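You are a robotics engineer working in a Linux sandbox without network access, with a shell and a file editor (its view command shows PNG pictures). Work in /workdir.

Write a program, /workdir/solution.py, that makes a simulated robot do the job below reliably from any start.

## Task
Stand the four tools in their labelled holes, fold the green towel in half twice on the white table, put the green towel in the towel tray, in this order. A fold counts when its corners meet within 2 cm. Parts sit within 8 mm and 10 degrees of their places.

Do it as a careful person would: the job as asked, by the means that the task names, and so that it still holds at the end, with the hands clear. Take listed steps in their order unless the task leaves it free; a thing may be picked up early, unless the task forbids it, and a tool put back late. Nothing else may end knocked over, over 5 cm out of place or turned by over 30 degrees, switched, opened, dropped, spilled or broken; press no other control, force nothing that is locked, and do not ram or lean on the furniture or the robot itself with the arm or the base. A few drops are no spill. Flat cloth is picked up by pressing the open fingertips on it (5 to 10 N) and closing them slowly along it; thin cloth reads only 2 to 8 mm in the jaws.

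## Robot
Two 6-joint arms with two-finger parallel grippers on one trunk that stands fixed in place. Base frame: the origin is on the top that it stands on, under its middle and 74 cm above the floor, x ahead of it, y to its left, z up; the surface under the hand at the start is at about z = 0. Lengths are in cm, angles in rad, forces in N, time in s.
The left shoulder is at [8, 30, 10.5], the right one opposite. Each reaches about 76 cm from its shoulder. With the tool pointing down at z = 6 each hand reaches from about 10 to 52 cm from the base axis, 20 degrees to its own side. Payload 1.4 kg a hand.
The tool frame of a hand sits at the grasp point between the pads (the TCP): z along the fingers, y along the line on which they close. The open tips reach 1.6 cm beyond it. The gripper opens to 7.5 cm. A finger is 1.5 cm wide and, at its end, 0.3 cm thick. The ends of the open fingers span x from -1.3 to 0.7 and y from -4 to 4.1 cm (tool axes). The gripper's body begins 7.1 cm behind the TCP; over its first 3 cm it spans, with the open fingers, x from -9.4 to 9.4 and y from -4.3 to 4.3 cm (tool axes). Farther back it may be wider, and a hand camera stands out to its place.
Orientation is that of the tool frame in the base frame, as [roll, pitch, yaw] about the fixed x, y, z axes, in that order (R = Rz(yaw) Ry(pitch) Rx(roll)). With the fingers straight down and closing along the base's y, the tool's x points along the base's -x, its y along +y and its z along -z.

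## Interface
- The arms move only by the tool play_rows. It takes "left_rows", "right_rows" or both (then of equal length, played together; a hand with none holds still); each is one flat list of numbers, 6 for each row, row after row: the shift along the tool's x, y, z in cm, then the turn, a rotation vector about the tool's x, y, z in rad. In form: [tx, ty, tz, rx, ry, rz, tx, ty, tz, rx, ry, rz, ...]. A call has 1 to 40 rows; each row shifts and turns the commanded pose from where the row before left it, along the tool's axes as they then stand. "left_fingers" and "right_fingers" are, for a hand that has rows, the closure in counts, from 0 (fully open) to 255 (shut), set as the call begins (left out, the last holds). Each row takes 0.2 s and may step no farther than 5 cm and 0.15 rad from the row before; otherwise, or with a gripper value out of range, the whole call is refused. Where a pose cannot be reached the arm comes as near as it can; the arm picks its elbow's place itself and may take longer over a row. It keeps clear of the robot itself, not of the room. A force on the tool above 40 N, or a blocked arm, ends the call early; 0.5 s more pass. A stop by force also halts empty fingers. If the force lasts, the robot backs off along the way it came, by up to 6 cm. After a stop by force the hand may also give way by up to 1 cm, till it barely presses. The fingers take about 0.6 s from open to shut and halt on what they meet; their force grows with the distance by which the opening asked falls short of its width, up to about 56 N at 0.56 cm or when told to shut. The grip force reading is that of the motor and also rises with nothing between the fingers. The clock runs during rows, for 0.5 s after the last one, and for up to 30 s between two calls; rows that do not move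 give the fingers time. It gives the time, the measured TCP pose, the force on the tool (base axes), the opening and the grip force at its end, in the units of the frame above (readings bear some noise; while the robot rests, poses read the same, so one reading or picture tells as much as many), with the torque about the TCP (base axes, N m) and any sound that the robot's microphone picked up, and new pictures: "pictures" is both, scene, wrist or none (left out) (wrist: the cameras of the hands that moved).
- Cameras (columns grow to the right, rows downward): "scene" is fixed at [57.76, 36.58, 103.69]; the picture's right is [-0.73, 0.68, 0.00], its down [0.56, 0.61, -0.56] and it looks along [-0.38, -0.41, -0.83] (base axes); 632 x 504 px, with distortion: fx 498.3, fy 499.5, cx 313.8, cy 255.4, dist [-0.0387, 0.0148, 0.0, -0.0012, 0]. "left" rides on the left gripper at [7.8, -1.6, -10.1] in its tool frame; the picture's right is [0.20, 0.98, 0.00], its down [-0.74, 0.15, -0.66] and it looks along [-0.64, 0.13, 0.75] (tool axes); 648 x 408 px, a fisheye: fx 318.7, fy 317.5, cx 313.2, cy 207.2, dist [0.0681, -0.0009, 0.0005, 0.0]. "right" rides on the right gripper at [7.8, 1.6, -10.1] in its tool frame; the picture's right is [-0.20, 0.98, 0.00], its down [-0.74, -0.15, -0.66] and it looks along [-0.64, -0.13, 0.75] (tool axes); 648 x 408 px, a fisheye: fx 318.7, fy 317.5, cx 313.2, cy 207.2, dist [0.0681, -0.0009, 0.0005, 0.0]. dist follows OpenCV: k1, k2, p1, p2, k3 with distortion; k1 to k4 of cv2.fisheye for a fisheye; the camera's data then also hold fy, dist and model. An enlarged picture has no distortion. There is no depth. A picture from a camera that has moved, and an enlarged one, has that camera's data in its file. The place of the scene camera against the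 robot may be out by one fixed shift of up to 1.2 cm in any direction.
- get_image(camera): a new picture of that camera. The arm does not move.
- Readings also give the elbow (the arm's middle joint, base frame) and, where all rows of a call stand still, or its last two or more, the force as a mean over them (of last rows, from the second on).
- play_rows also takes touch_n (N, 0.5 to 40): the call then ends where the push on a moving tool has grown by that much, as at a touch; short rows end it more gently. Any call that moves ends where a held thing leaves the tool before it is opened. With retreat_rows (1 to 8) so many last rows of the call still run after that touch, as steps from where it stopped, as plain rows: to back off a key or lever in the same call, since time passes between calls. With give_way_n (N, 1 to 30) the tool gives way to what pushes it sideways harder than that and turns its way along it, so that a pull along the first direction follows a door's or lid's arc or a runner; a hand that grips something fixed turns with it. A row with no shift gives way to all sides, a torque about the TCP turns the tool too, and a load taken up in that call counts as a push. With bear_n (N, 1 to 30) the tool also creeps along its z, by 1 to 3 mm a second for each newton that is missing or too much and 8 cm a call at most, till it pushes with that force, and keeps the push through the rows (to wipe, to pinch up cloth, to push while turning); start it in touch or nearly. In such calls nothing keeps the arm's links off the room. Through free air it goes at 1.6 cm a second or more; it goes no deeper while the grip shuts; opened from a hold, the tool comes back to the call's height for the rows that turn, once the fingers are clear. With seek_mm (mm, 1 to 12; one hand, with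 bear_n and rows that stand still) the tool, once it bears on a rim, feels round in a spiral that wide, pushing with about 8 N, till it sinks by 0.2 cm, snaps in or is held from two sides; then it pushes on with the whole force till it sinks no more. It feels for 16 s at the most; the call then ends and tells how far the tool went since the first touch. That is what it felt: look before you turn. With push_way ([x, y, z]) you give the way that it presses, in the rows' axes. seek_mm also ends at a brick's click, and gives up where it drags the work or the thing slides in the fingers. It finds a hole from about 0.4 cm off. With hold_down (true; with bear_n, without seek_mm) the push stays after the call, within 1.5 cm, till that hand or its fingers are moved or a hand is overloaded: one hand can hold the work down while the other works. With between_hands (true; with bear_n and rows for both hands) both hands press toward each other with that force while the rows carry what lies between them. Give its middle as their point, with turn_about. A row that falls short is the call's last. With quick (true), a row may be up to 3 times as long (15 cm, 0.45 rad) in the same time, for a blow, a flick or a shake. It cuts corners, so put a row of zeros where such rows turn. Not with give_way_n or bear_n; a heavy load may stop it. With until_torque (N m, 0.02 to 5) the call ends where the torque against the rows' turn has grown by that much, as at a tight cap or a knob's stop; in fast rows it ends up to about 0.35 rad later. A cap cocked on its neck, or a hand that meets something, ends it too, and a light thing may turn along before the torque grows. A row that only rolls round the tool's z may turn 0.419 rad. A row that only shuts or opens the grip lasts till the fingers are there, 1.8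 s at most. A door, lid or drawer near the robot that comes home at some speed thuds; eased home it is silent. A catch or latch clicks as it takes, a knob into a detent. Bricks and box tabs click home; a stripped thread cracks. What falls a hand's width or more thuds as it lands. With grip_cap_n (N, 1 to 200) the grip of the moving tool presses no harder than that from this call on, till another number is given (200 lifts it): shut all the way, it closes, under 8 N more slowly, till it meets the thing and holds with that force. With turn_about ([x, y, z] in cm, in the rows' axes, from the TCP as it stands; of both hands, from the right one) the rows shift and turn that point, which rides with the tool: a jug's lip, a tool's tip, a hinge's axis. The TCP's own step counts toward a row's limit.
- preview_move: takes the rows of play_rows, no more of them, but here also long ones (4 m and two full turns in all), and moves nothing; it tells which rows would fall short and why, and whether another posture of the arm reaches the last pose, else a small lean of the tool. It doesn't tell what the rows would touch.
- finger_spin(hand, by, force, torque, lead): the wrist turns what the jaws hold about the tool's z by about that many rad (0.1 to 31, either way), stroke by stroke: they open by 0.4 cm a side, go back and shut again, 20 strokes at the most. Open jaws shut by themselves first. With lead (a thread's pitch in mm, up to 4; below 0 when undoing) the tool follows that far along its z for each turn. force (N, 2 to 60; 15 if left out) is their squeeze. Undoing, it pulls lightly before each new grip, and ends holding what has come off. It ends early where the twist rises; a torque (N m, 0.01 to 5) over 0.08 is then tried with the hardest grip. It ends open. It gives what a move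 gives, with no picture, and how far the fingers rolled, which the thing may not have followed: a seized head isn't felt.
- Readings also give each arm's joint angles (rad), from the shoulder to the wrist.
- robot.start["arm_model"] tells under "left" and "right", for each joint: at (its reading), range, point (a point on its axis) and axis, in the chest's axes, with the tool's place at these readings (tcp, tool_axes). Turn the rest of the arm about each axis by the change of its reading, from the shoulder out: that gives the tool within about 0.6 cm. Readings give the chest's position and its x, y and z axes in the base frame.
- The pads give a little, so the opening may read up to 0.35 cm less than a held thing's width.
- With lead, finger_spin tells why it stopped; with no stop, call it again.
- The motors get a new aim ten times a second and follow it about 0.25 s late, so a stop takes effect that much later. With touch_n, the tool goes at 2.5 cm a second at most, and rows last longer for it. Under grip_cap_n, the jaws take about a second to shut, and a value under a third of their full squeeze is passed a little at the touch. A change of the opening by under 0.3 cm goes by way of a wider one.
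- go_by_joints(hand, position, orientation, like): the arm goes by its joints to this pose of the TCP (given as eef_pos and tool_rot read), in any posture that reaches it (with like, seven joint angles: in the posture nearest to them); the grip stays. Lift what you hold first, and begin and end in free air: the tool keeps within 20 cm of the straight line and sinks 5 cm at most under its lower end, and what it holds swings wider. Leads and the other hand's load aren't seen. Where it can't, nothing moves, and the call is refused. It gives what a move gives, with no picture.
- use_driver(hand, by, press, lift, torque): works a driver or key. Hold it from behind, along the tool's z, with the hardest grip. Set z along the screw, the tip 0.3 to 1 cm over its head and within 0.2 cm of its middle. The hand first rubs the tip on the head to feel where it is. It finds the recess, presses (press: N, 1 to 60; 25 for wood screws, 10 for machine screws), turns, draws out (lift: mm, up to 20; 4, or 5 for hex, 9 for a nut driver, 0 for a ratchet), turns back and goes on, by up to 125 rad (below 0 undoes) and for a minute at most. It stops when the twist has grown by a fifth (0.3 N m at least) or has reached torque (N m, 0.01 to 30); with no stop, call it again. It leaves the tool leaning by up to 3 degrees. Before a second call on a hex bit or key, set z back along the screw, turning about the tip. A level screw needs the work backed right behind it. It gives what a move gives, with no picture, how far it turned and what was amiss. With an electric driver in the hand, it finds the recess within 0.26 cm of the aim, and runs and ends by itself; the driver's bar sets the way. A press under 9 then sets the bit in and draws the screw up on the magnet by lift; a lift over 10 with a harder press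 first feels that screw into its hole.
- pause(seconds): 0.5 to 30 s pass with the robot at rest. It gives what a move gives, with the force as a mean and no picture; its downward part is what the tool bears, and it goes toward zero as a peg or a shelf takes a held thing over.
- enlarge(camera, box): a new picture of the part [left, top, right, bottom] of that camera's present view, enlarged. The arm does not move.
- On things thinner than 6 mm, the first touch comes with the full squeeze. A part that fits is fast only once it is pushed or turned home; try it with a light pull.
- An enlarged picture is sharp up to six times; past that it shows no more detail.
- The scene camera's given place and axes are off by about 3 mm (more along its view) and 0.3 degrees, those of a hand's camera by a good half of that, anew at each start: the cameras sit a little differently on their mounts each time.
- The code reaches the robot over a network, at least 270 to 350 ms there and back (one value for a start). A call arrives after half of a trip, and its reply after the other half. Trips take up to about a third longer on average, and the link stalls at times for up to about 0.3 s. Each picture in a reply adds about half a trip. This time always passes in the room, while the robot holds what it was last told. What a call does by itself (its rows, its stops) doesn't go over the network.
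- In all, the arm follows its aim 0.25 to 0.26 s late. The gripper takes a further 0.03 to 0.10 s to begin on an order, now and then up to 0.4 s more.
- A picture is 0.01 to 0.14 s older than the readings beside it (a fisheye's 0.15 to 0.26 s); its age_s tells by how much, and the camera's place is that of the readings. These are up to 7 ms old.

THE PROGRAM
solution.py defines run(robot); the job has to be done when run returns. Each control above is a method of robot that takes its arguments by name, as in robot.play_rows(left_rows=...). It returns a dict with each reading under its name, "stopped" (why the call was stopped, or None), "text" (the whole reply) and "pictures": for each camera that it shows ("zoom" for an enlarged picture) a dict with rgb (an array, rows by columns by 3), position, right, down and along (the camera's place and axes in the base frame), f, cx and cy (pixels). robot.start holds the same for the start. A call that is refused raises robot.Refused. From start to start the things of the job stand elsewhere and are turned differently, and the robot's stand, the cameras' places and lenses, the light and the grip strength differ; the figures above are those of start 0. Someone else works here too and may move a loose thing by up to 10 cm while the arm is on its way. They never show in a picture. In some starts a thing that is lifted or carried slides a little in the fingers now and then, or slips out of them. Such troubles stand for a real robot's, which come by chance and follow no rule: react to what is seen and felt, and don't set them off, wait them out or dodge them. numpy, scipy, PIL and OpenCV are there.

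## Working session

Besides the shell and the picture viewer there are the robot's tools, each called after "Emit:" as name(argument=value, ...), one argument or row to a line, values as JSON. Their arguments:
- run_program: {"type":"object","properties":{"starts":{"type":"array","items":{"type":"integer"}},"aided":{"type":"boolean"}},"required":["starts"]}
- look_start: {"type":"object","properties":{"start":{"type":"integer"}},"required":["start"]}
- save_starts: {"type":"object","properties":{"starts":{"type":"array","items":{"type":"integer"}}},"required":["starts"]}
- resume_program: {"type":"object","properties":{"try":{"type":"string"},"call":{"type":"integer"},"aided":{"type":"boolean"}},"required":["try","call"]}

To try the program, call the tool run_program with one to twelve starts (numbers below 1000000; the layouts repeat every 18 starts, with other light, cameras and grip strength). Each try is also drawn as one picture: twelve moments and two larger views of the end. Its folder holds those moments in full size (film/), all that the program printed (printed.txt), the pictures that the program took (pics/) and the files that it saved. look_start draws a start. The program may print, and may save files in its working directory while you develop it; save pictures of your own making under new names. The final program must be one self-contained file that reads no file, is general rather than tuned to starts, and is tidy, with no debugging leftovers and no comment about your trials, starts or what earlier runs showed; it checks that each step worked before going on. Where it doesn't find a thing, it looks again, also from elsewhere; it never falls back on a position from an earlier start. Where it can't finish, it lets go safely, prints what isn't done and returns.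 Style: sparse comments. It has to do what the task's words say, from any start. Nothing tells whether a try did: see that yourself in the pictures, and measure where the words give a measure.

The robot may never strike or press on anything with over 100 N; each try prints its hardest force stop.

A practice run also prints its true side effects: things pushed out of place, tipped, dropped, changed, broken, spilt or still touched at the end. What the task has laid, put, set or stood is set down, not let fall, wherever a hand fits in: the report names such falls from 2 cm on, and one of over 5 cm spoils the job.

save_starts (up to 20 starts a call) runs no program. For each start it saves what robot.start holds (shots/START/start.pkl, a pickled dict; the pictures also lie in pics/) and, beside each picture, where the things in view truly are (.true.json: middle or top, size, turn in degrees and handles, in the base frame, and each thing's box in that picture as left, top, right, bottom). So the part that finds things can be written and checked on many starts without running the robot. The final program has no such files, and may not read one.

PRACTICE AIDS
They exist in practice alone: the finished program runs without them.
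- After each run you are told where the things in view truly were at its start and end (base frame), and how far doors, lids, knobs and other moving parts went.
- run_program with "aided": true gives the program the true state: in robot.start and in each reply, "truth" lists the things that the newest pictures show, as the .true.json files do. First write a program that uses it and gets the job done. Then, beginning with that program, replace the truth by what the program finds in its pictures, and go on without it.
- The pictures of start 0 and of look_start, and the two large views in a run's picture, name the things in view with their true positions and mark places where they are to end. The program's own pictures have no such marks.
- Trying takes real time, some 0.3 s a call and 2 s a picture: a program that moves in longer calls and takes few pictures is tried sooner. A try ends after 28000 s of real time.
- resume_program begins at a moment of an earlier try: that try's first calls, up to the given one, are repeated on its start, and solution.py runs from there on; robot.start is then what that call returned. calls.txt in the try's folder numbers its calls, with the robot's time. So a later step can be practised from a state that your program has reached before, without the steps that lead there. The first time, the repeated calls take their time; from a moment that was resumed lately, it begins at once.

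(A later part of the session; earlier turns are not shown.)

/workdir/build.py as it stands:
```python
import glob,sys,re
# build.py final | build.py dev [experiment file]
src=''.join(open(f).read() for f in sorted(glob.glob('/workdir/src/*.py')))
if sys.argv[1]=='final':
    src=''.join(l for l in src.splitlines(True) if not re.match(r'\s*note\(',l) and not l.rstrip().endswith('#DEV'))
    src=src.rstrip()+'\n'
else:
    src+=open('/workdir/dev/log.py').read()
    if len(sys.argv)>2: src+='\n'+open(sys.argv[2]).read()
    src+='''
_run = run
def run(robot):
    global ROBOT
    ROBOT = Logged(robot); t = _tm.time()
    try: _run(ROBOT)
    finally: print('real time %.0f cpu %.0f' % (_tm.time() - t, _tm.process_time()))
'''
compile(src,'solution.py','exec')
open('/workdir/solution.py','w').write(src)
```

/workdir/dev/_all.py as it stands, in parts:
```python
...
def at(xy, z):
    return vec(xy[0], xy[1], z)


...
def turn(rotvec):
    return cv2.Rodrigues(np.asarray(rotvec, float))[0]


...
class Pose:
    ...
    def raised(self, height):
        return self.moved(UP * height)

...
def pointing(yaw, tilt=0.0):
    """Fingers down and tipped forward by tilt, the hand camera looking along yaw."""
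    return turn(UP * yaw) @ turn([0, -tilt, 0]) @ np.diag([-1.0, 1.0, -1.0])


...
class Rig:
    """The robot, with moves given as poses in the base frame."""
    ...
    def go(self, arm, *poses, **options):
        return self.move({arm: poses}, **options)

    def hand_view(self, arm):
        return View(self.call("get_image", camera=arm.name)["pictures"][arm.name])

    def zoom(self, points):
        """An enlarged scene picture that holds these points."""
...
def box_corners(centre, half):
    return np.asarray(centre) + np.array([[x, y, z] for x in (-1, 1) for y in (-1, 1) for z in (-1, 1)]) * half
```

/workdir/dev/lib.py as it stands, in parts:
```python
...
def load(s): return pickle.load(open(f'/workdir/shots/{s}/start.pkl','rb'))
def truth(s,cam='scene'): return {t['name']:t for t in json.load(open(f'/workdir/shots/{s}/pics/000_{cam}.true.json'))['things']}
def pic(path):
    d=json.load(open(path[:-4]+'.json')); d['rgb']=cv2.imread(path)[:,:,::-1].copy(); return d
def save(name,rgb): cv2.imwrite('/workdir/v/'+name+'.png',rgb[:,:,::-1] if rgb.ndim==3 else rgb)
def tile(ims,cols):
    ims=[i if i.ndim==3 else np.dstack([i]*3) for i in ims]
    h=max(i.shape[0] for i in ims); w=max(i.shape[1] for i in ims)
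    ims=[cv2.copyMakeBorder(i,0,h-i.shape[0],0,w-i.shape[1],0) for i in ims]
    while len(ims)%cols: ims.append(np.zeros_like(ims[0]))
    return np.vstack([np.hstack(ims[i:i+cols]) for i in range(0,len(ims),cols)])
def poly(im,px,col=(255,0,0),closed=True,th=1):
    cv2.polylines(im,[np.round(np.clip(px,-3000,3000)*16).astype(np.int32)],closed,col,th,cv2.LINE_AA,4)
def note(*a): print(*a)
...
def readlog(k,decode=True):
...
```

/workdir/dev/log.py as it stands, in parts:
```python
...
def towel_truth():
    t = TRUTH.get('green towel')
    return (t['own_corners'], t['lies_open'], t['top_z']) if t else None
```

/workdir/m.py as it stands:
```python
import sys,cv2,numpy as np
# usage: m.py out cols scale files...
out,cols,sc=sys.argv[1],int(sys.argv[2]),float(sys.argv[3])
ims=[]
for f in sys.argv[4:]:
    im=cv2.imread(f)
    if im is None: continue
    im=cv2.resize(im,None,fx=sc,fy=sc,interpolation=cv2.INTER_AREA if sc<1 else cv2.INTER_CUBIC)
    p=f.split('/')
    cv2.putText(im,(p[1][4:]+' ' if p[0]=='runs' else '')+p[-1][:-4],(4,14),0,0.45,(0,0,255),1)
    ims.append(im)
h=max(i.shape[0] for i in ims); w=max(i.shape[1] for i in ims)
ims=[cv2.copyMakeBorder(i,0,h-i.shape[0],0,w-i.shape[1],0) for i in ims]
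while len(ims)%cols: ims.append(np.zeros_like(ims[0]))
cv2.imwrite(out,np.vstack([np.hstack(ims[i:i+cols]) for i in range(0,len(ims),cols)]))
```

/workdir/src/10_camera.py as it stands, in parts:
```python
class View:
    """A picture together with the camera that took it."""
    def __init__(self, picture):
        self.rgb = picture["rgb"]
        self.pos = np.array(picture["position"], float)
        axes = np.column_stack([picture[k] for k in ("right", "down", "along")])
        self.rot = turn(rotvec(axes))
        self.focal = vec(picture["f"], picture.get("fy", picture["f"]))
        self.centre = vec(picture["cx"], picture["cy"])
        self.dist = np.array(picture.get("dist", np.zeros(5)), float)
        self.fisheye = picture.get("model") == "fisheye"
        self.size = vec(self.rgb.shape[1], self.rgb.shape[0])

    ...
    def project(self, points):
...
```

View /workdir/v/a.png

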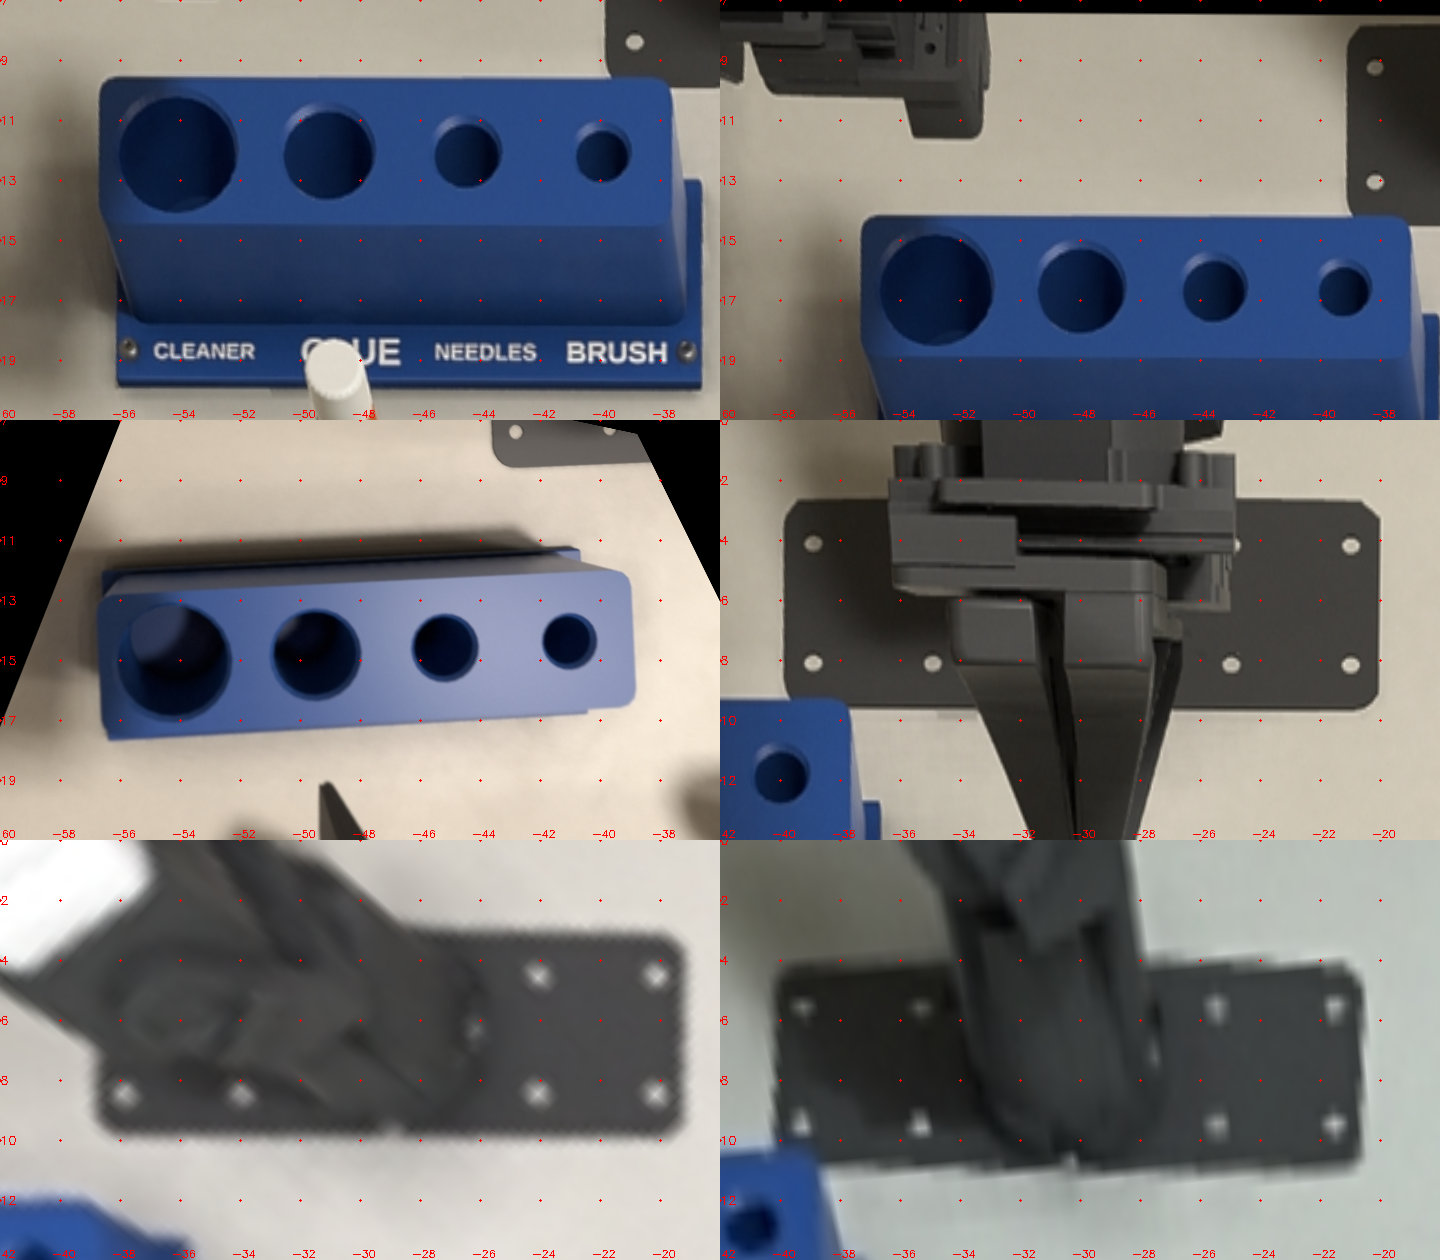

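```bash
cd /workdir && cat > src/12_colour.py <<'E'
# Hue from, hue to (degrees) and least saturation.
COLOURS = {"red": (-14, 11, 0.5), "orange": (13, 31, 0.5), "green": (78, 138, 0.28), "teal": (158, 198, 0.4),
           "blue": (205, 250, 0.16), "purple": (256, 300, 0.25)}


def balanced(rgb):
    """The picture without its colour cast, judged by its bright, pale pixels."""
    pixels = rgb[::4, ::4].reshape(-1, 3).astype(np.float32)
    top, low = pixels.max(1), pixels.min(1)
    pale = pixels[(top < 250) & (top > 70) & (low > 0.68 * top) & (pixels[:, 2] < 1.12 * pixels[:, 1])]
    white = np.median(pale[pale.sum(1) >= np.median(pale.sum(1))], 0) if len(pale) > 200 else np.ones(3)
    return (rgb * (white.mean() / white / 255)).astype(np.float32)


def hsv_of(view):
    if view.hsv is None:
        view.hsv = cv2.split(cv2.cvtColor(cv2.GaussianBlur(balanced(view.rgb), (0, 0), 0.6), cv2.COLOR_RGB2HSV))
    return view.hsv


def colour_mask(view, colour):
    hue, saturation, value = hsv_of(view)
    low, high, least = COLOURS[colour]
    mask = ((hue - low) % 360 < high - low) & (saturation > least) & (saturation * value > 0.045)
    return opened(mask, 1)


def disc(radius):
    return cv2.getStructuringElement(cv2.MORPH_ELLIPSE, (2 * int(radius) + 1,) * 2)


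def grown(mask, radius):
    return cv2.dilate(mask.astype(np.uint8), disc(radius)) > 0


def shrunk(mask, radius):
    return cv2.erode(mask.astype(np.uint8), disc(radius)) > 0


def opened(mask, radius):
    return grown(shrunk(mask, radius), radius)


def closed(mask, radius):
    return shrunk(grown(mask, radius), radius)


def blobs(mask, least=1):
    """The mask's connected parts, largest first."""
    _, labels, stats, _ = cv2.connectedComponentsWithStats(mask.astype(np.uint8))
    areas = stats[1:, cv2.CC_STAT_AREA]
    return [labels == i + 1 for i in np.argsort(-areas)[:30] if areas[i] >= least]


def outline(mask):
    contours, _ = cv2.findContours(mask.astype(np.uint8), cv2.RETR_EXTERNAL, cv2.CHAIN_APPROX_NONE)
    return np.vstack(contours)[:, 0].astype(float)


def pixels_of(mask):
    return np.argwhere(mask)[:, ::-1].astype(float)


E
sed -i 's/        self.size = vec(self.rgb.shape\[1\], self.rgb.shape\[0\])/&\n        self.hsv = None/' src/10_camera.py
cat > dev/a7.py <<'E'
from lib import *
L=[e for e in readlog(3) if e[1]=='get_image']
vs=[View(L[i][3]['pictures']['right']) for i in (6,8,11,14,20)]+[View(load(s)['pictures']['right']) for s in (0,1,3,6,7,12,14,16)]+[View(load(s)['pictures']['scene']) for s in (11,9)]+[View(pic('../runs/002_start4/pics/001_zoom.png'))]
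ims=[]
for v in vs:
    im=v.rgb.copy()
    for c,col in dict(red=(0,255,255),orange=(0,0,255),green=(255,0,255),teal=(255,0,0),blue=(255,255,0),purple=(0,255,0)).items():
        cs,_=cv2.findContours(colour_mask(v,c).astype(np.uint8),cv2.RETR_LIST,1); cv2.drawContours(im,cs,-1,col,1)
    ims.append(im[:408])
save('a',cv2.resize(tile(ims,4),None,fx=.75,fy=.75,interpolation=cv2.INTER_AREA))
E
cd dev; python3 a7.py
```

```text
(no output)
```

View /workdir/v/a.png

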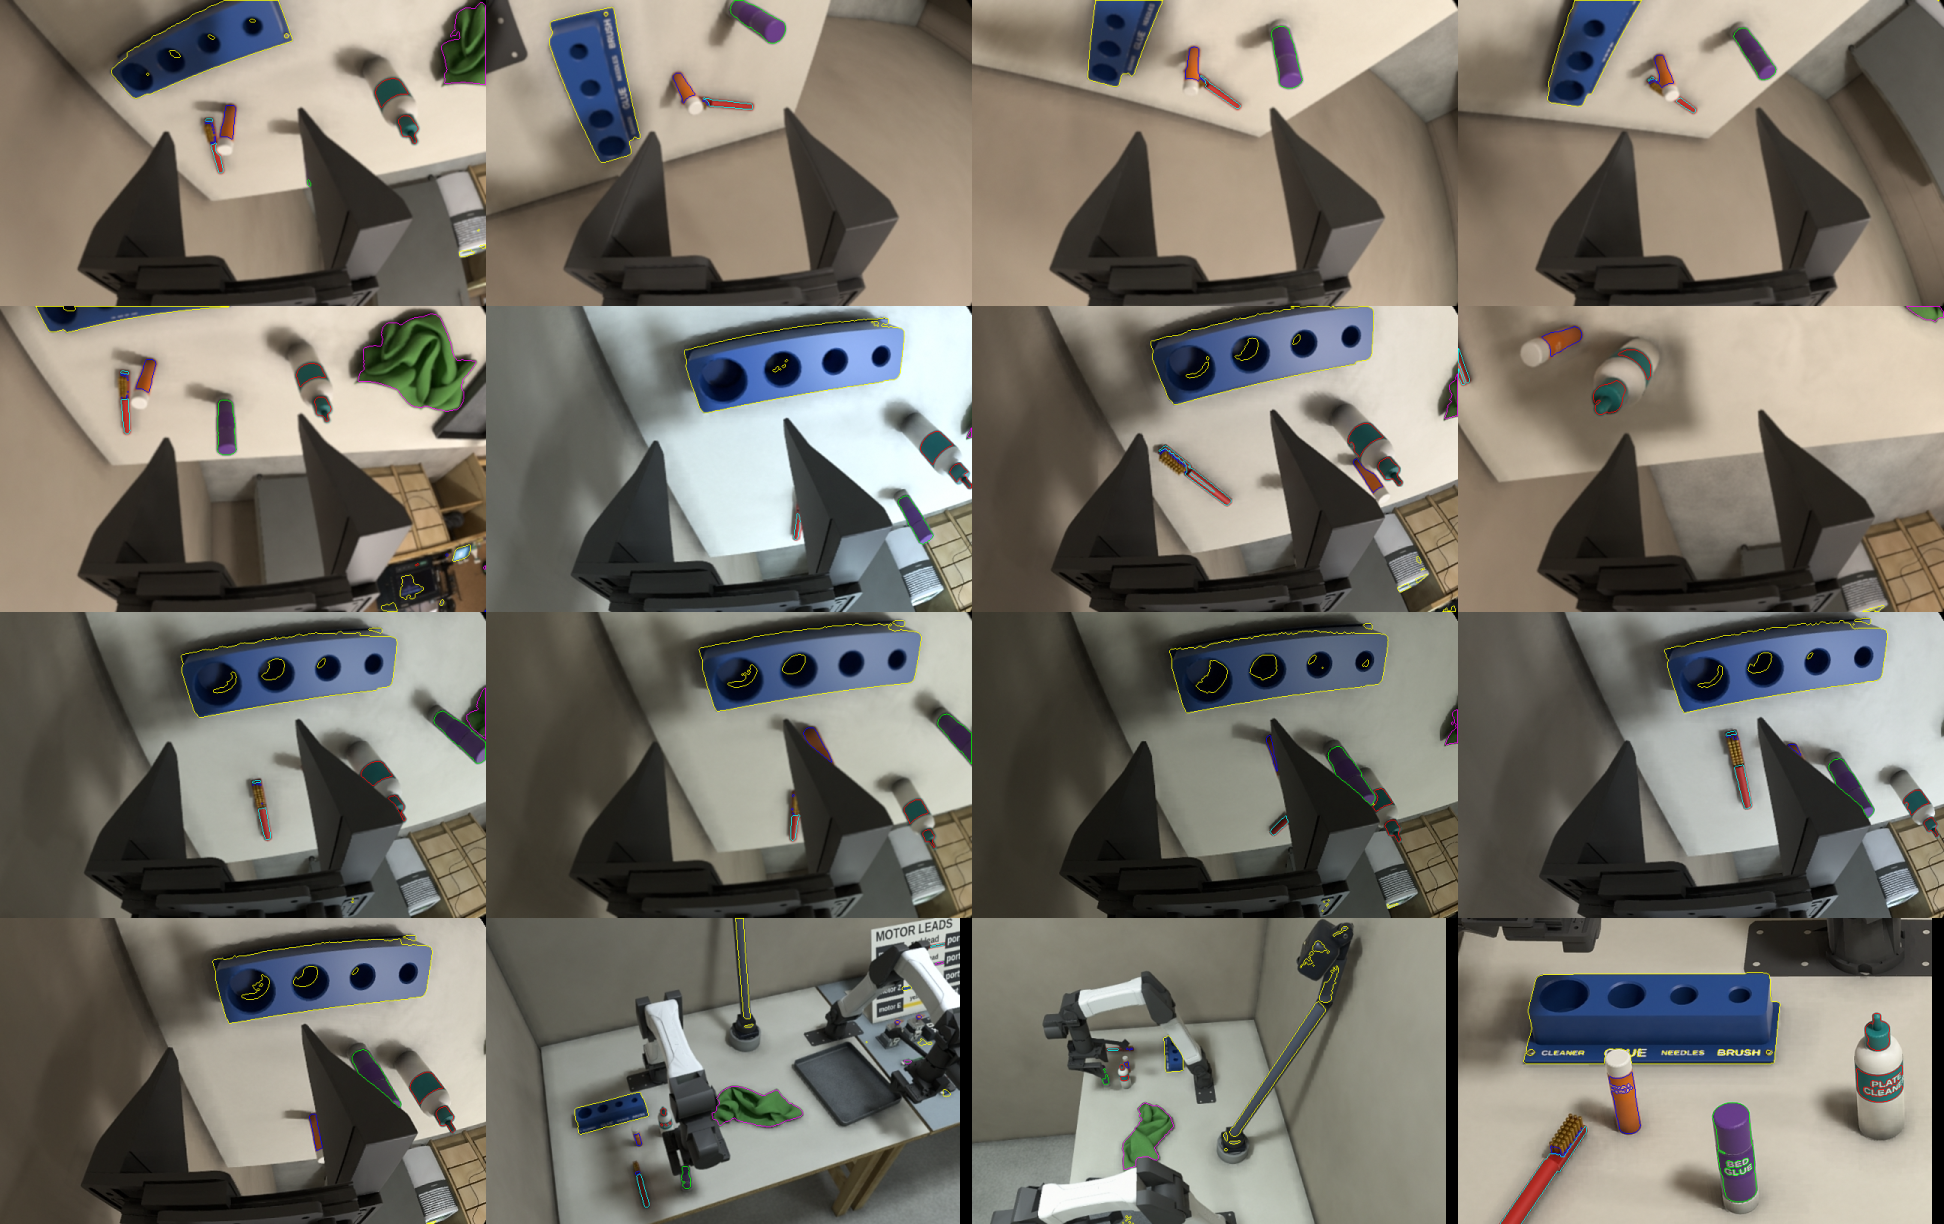

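```bash
cd /workdir
cat > dev/e2.py <<'E'
def run(robot):
    rig = Rig(robot); R, L = rig.right, rig.left; d = np.radians
    t0=_tm.time()
    def st(s,a=R): note(s, a.pose.pos, a.force, a.opening, towel_truth(), '%.0f'%(_tm.time()-t0))
    rig.go(R, R.pose.raised(3), Pose([24,-45,19], pointing(d(-20),d(20))), Pose([30,-19,16], pointing(d(20),d(10))))
    st('over'); rig.hand_view(R)
    g = Pose([29.5,-18.5,2.3], pointing(d(20),d(0)))
    rig.go(R, g.raised(6), jaws=5)
    rig.go(R, g, step=1); st('down')
    r=rig.go(R, R.pose, rest=5, bear_n=6); st('bear'); print(r['text'][-300:])
    rig.hand_view(R)
    rig.go(R, R.pose, rest=7, bear_n=6, jaws=0); st('shut')
    rig.hand_view(R)
    rig.go(R, R.pose.raised(10), step=2, rest=2); st('lift')
    rig.zoom(box_corners([30,-10,8], [12,18,8]))
    rig.go(R, Pose([32,-12,28], pointing(d(35),d(35))), Pose([32,-12,48], pointing(d(35),d(80))), step=2, rest=5); st('hang')
    rig.zoom(box_corners([32,-12,25], [8,12,25]))
    rig.hand_view(R)
    rig.go(L, Pose([30,20,22], pointing(d(-60),d(45))),Pose([24,12,25], pointing(d(-70),d(65))))
    rig.hand_view(L); st('look')
    rig.go(R, Pose([32,-12,48], pointing(d(100),d(80))), rest=5); st('hang')
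    rig.zoom(box_corners([32,-12,25], [8,12,25])); rig.hand_view(L)
    rig.go(R, Pose([32,-2,42], pointing(d(50),d(70))),Pose([32,-12,22], pointing(d(50),d(30))),Pose([32,-28,4], pointing(d(50),d(0))),step=2); st('laid')
    rig.zoom(box_corners([32,-12,3], [18,22,3]))
E
python3 build.py dev dev/e2.py
```

```text
(no output)
```

Emit:
run_program(
  starts=[1],
  aided=true,
)

```text
start 1: the program ran to its end; ended at 39 s after 20 calls; force stops 0; side effects: tw towel is still touched; picture: runs/004_start1/film.png
truly, at the start (base frame, cm): plate cleaner bottle middle [26.2, -37.7, 5.8], turned 55.0 degrees; bed glue tube middle [36.1, -43.5, 4.6], turned 63.0 degrees; nozzle needle tube middle [34.8, -34.1, 3.7], turned 107.0 degrees; nozzle brush middle [30.2, -56.7, 1.0], turned -65.0 degrees; green towel middle [26.6, -9.2, 1.6], its own corners [[21.3, -13.7, 0.1], [30.3, -19.5, 1.0], [28.5, 3.7, 0.1], [23.9, 1.1, 0.1]], 24% lying open; white table top [15.5, -14.0, 0.0], turned -90.0 degrees; tray top [28.8, 22.7, 0.4], turned 92.0 degrees; towel tray middle [28.8, 22.7, 1.3], turned 92.0 degrees; red motor plug middle [35.3, 43.8, 0.6], turned -180.0 degrees; blue motor plug middle [40.0, 48.8, 0.6], turned -180.0 degrees; green motor plug middle [25.9, 44.8, 0.6], turned -180.0 degrees; yellow motor plug middle [30.6, 49.8, 0.6], turned -180.0 degrees
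truly, at the end (base frame, cm): plate cleaner bottle middle [26.2, -37.7, 5.8], turned 55.0 degrees; bed glue tube middle [36.1, -43.5, 4.6], turned 63.0 degrees; nozzle needle tube middle [34.8, -34.1, 3.7], turned 107.0 degrees; nozzle brush middle [30.2, -56.7, 1.0], turned -65.0 degrees; green towel middle [28.7, -12.7, 1.5], its own corners [[23.3, -4.3, 0.3], [27.5, -27.2, 2.7], [30.0, 0.4, 1.1], [37.5, -9.2, 0.1]], 29% lying open; white table top [15.5, -14.0, 0.0], turned -90.0 degrees; tray top [28.8, 22.7, 0.4], turned 92.0 degrees; towel tray middle [28.8, 22.7, 1.3], turned 92.0 degrees; green motor plug middle [25.9, 44.8, 0.6], turned -180.0 degrees; red motor plug middle [35.3, 43.8, 0.6], turned -180.0 degrees
[1 4s] over [ 29.96 -19.06  15.99] [-0.9 -0.7 -0.5] 7.5 ([[21.3, -13.7, 0.1], [30.3, -19.5, 1.0], [28.5, 3.7, 0.1], [23.9, 1.1, 0.1]], 0.24, 5.8) 2
[4 8s] down [ 29.44 -18.6    2.52] [ 0.4 -0.1  1.5] 4.99 ([[21.3, -13.9, 0.1], [30.6, -19.6, 0.3], [28.5, 3.7, 0.1], [23.9, 1.1, 0.1]], 0.24, 5.3) 7
[5 10s] bear [ 29.4  -18.56   1.93] [ 0.62 -0.28  3.92] 4.99 ([[21.0, -14.0, 0.1], [30.6, -19.1, 0.2], [28.5, 3.7, 0.1], [23.9, 1.1, 0.1]], 0.24, 5.3) 11
right_finger_force: 0.0
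right_joint angles: [0.44, 0.209, 0.0, 2.026, 0.908, 1.571, 0.087]
right_elbow: [12.72, -26.77, 36.46]
right joints allow a turn about the tool's z of: [2.094, -2.269]
chest position: [-0.01, -0.02, 10.51]
chest axes: [[1.0, 0.0, 0.0001], [0.0, 1.0, 0.0], [-0.0001, 0.0, 1.0]]
[7 13s] shut [ 29.24 -18.42   1.8 ] [0.79 0.37 6.92] 0.17 ([[21.3, -14.4, 0.1], [30.5, -18.4, 1.0], [28.5, 3.7, 0.1], [23.9, 1.1, 0.1]], 0.24, 5.4) 19
[9 16s] lift [ 29.23 -18.38  10.69] [-0.06 -0.46 -1.14] 0.17 ([[21.5, -14.6, 0.1], [30.6, -18.4, 9.8], [28.5, 3.7, 0.1], [23.9, 1.1, 0.1]], 0.24, 9.8) 27
[11 23s] hang [ 31.58 -12.01  47.54] [-0.08  0.12 -0.96] 0.17 ([[25.8, -11.9, 20.4], [32.8, -11.5, 47.3], [32.8, -10.4, 8.6], [38.0, -16.3, 0.1]], 0.15, 47.3) 42
[15 27s] look [ 31.57 -12.01  47.56] [ 0.3  0.6 -1.9] 0.17 ([[27.1, -13.1, 20.2], [32.8, -11.5, 47.3], [34.3, -10.3, 8.7], [37.9, -16.3, 0.1]], 0.14, 47.3) 55
   ! 16 None ['right hand out of reach, approached as far as the arm can: row 7 (row 7: joint 4 at its end (1 is at the shoulder); short by 0.2 cm and 0.052 rad)']
[16 30s] hang [ 33.1  -11.56  49.17] [-1.   2.  -2.3] 0.17 ([[33.8, -16.6, 22.3], [33.8, -10.7, 49.1], [32.1, -8.9, 10.4], [37.3, -7.6, 0.3]], 0.13, 49.1) 60
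[19 38s] laid [ 26.64 -28.3    3.79] [0.1 0.6 0.5] 0.17 ([[23.3, -4.3, 0.3], [27.5, -27.2, 2.8], [30.0, 0.4, 1.1], [37.5, -9.2, 0.1]], 0.29, 5.2) 84
real time 86 cpu 1
```

```bash
cd /workdir && P=runs/004_start1/pics; python3 m.py v/a.png 4 0.72 $(ls $P/*.png | grep -v 000_)
```

```text
(no output)
```

View /workdir/v/a.png

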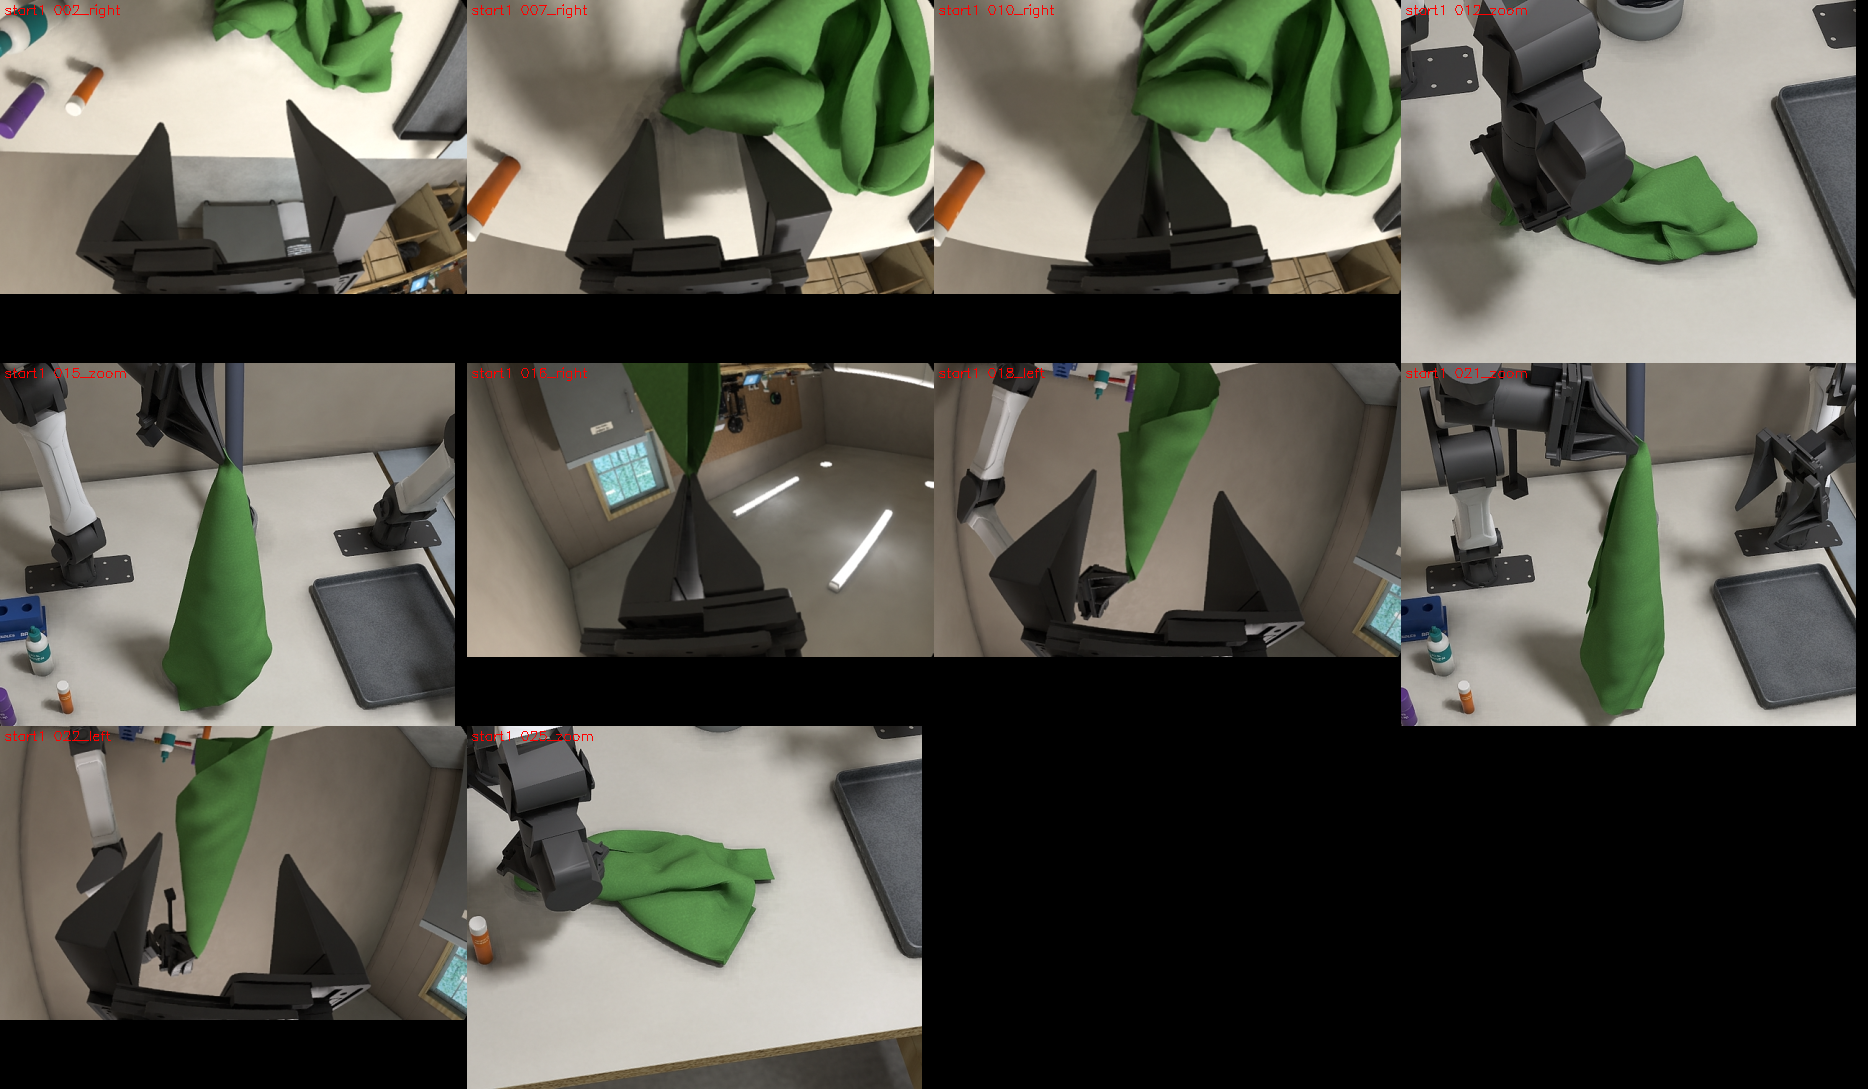

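```bash
cd /workdir
cat > dev/a8.py <<'E'
from lib import *
v=View(pic('../runs/002_start4/pics/001_zoom.png')); v.pos=v.pos-[0.12,0.03,0]
T=truth(4); S=5
im=cv2.resize(v.rgb,None,fx=S,fy=S,interpolation=cv2.INTER_CUBIC); a=np.linspace(0,2*np.pi,60); ims=[]
P=lambda p:(v.project(p)+.5)*S-.5
for n,rings in {'plate cleaner bottle':[(0,1.5),(.25,1.7),(3.6,1.72),(6.4,1.72),(7.9,1.7),(9,.9),(10.2,.9),(11.5,.3)],'bed glue tube':[(0.1,1.25),(1,1.25),(6,1.3),(9.1,1.3)],'nozzle needle tube':[(0.1,.85),(6.4,.93),(7.3,.93)]}.items():
    c=T[n]['centre']
    for z,r in rings: poly(im,P(np.c_[c[0]+r*np.cos(a),c[1]+r*np.sin(a),0*a+z]))
    u,w=P(c).astype(int); ims.append(im[w-480:w+480,u-200:u+200])
t=T['nozzle brush']; R=turn([0,0,np.radians(t['yaw'])])@turn([np.pi/2,0,0]); print(R)
o=at(t['centre'],.65)-R[:,2]*6.5
for z in (0.1,8): poly(im,P(np.c_[.65*np.cos(a),.65*np.sin(a),0*a+z]@R.T+o),(0,0,255))
for y,z0,z1,w in ((.1,8,13,.6),(1.25,9.3,12.7,.45)): poly(im,P(np.array([[-w,y,z0],[w,y,z0],[w,y,z1],[-w,y,z1]])@R.T+o),(0,0,255))
u,w=P(t['centre']).astype(int); ims.append(im[w-480:w+480,u-380:u+380])
save('a',np.hstack(ims))
E
cd dev; python3 a8.py
```

```text
[[-0.34  0.   -0.94]
 [-0.94 -0.    0.34]
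 [ 0.    1.    0.  ]]
```

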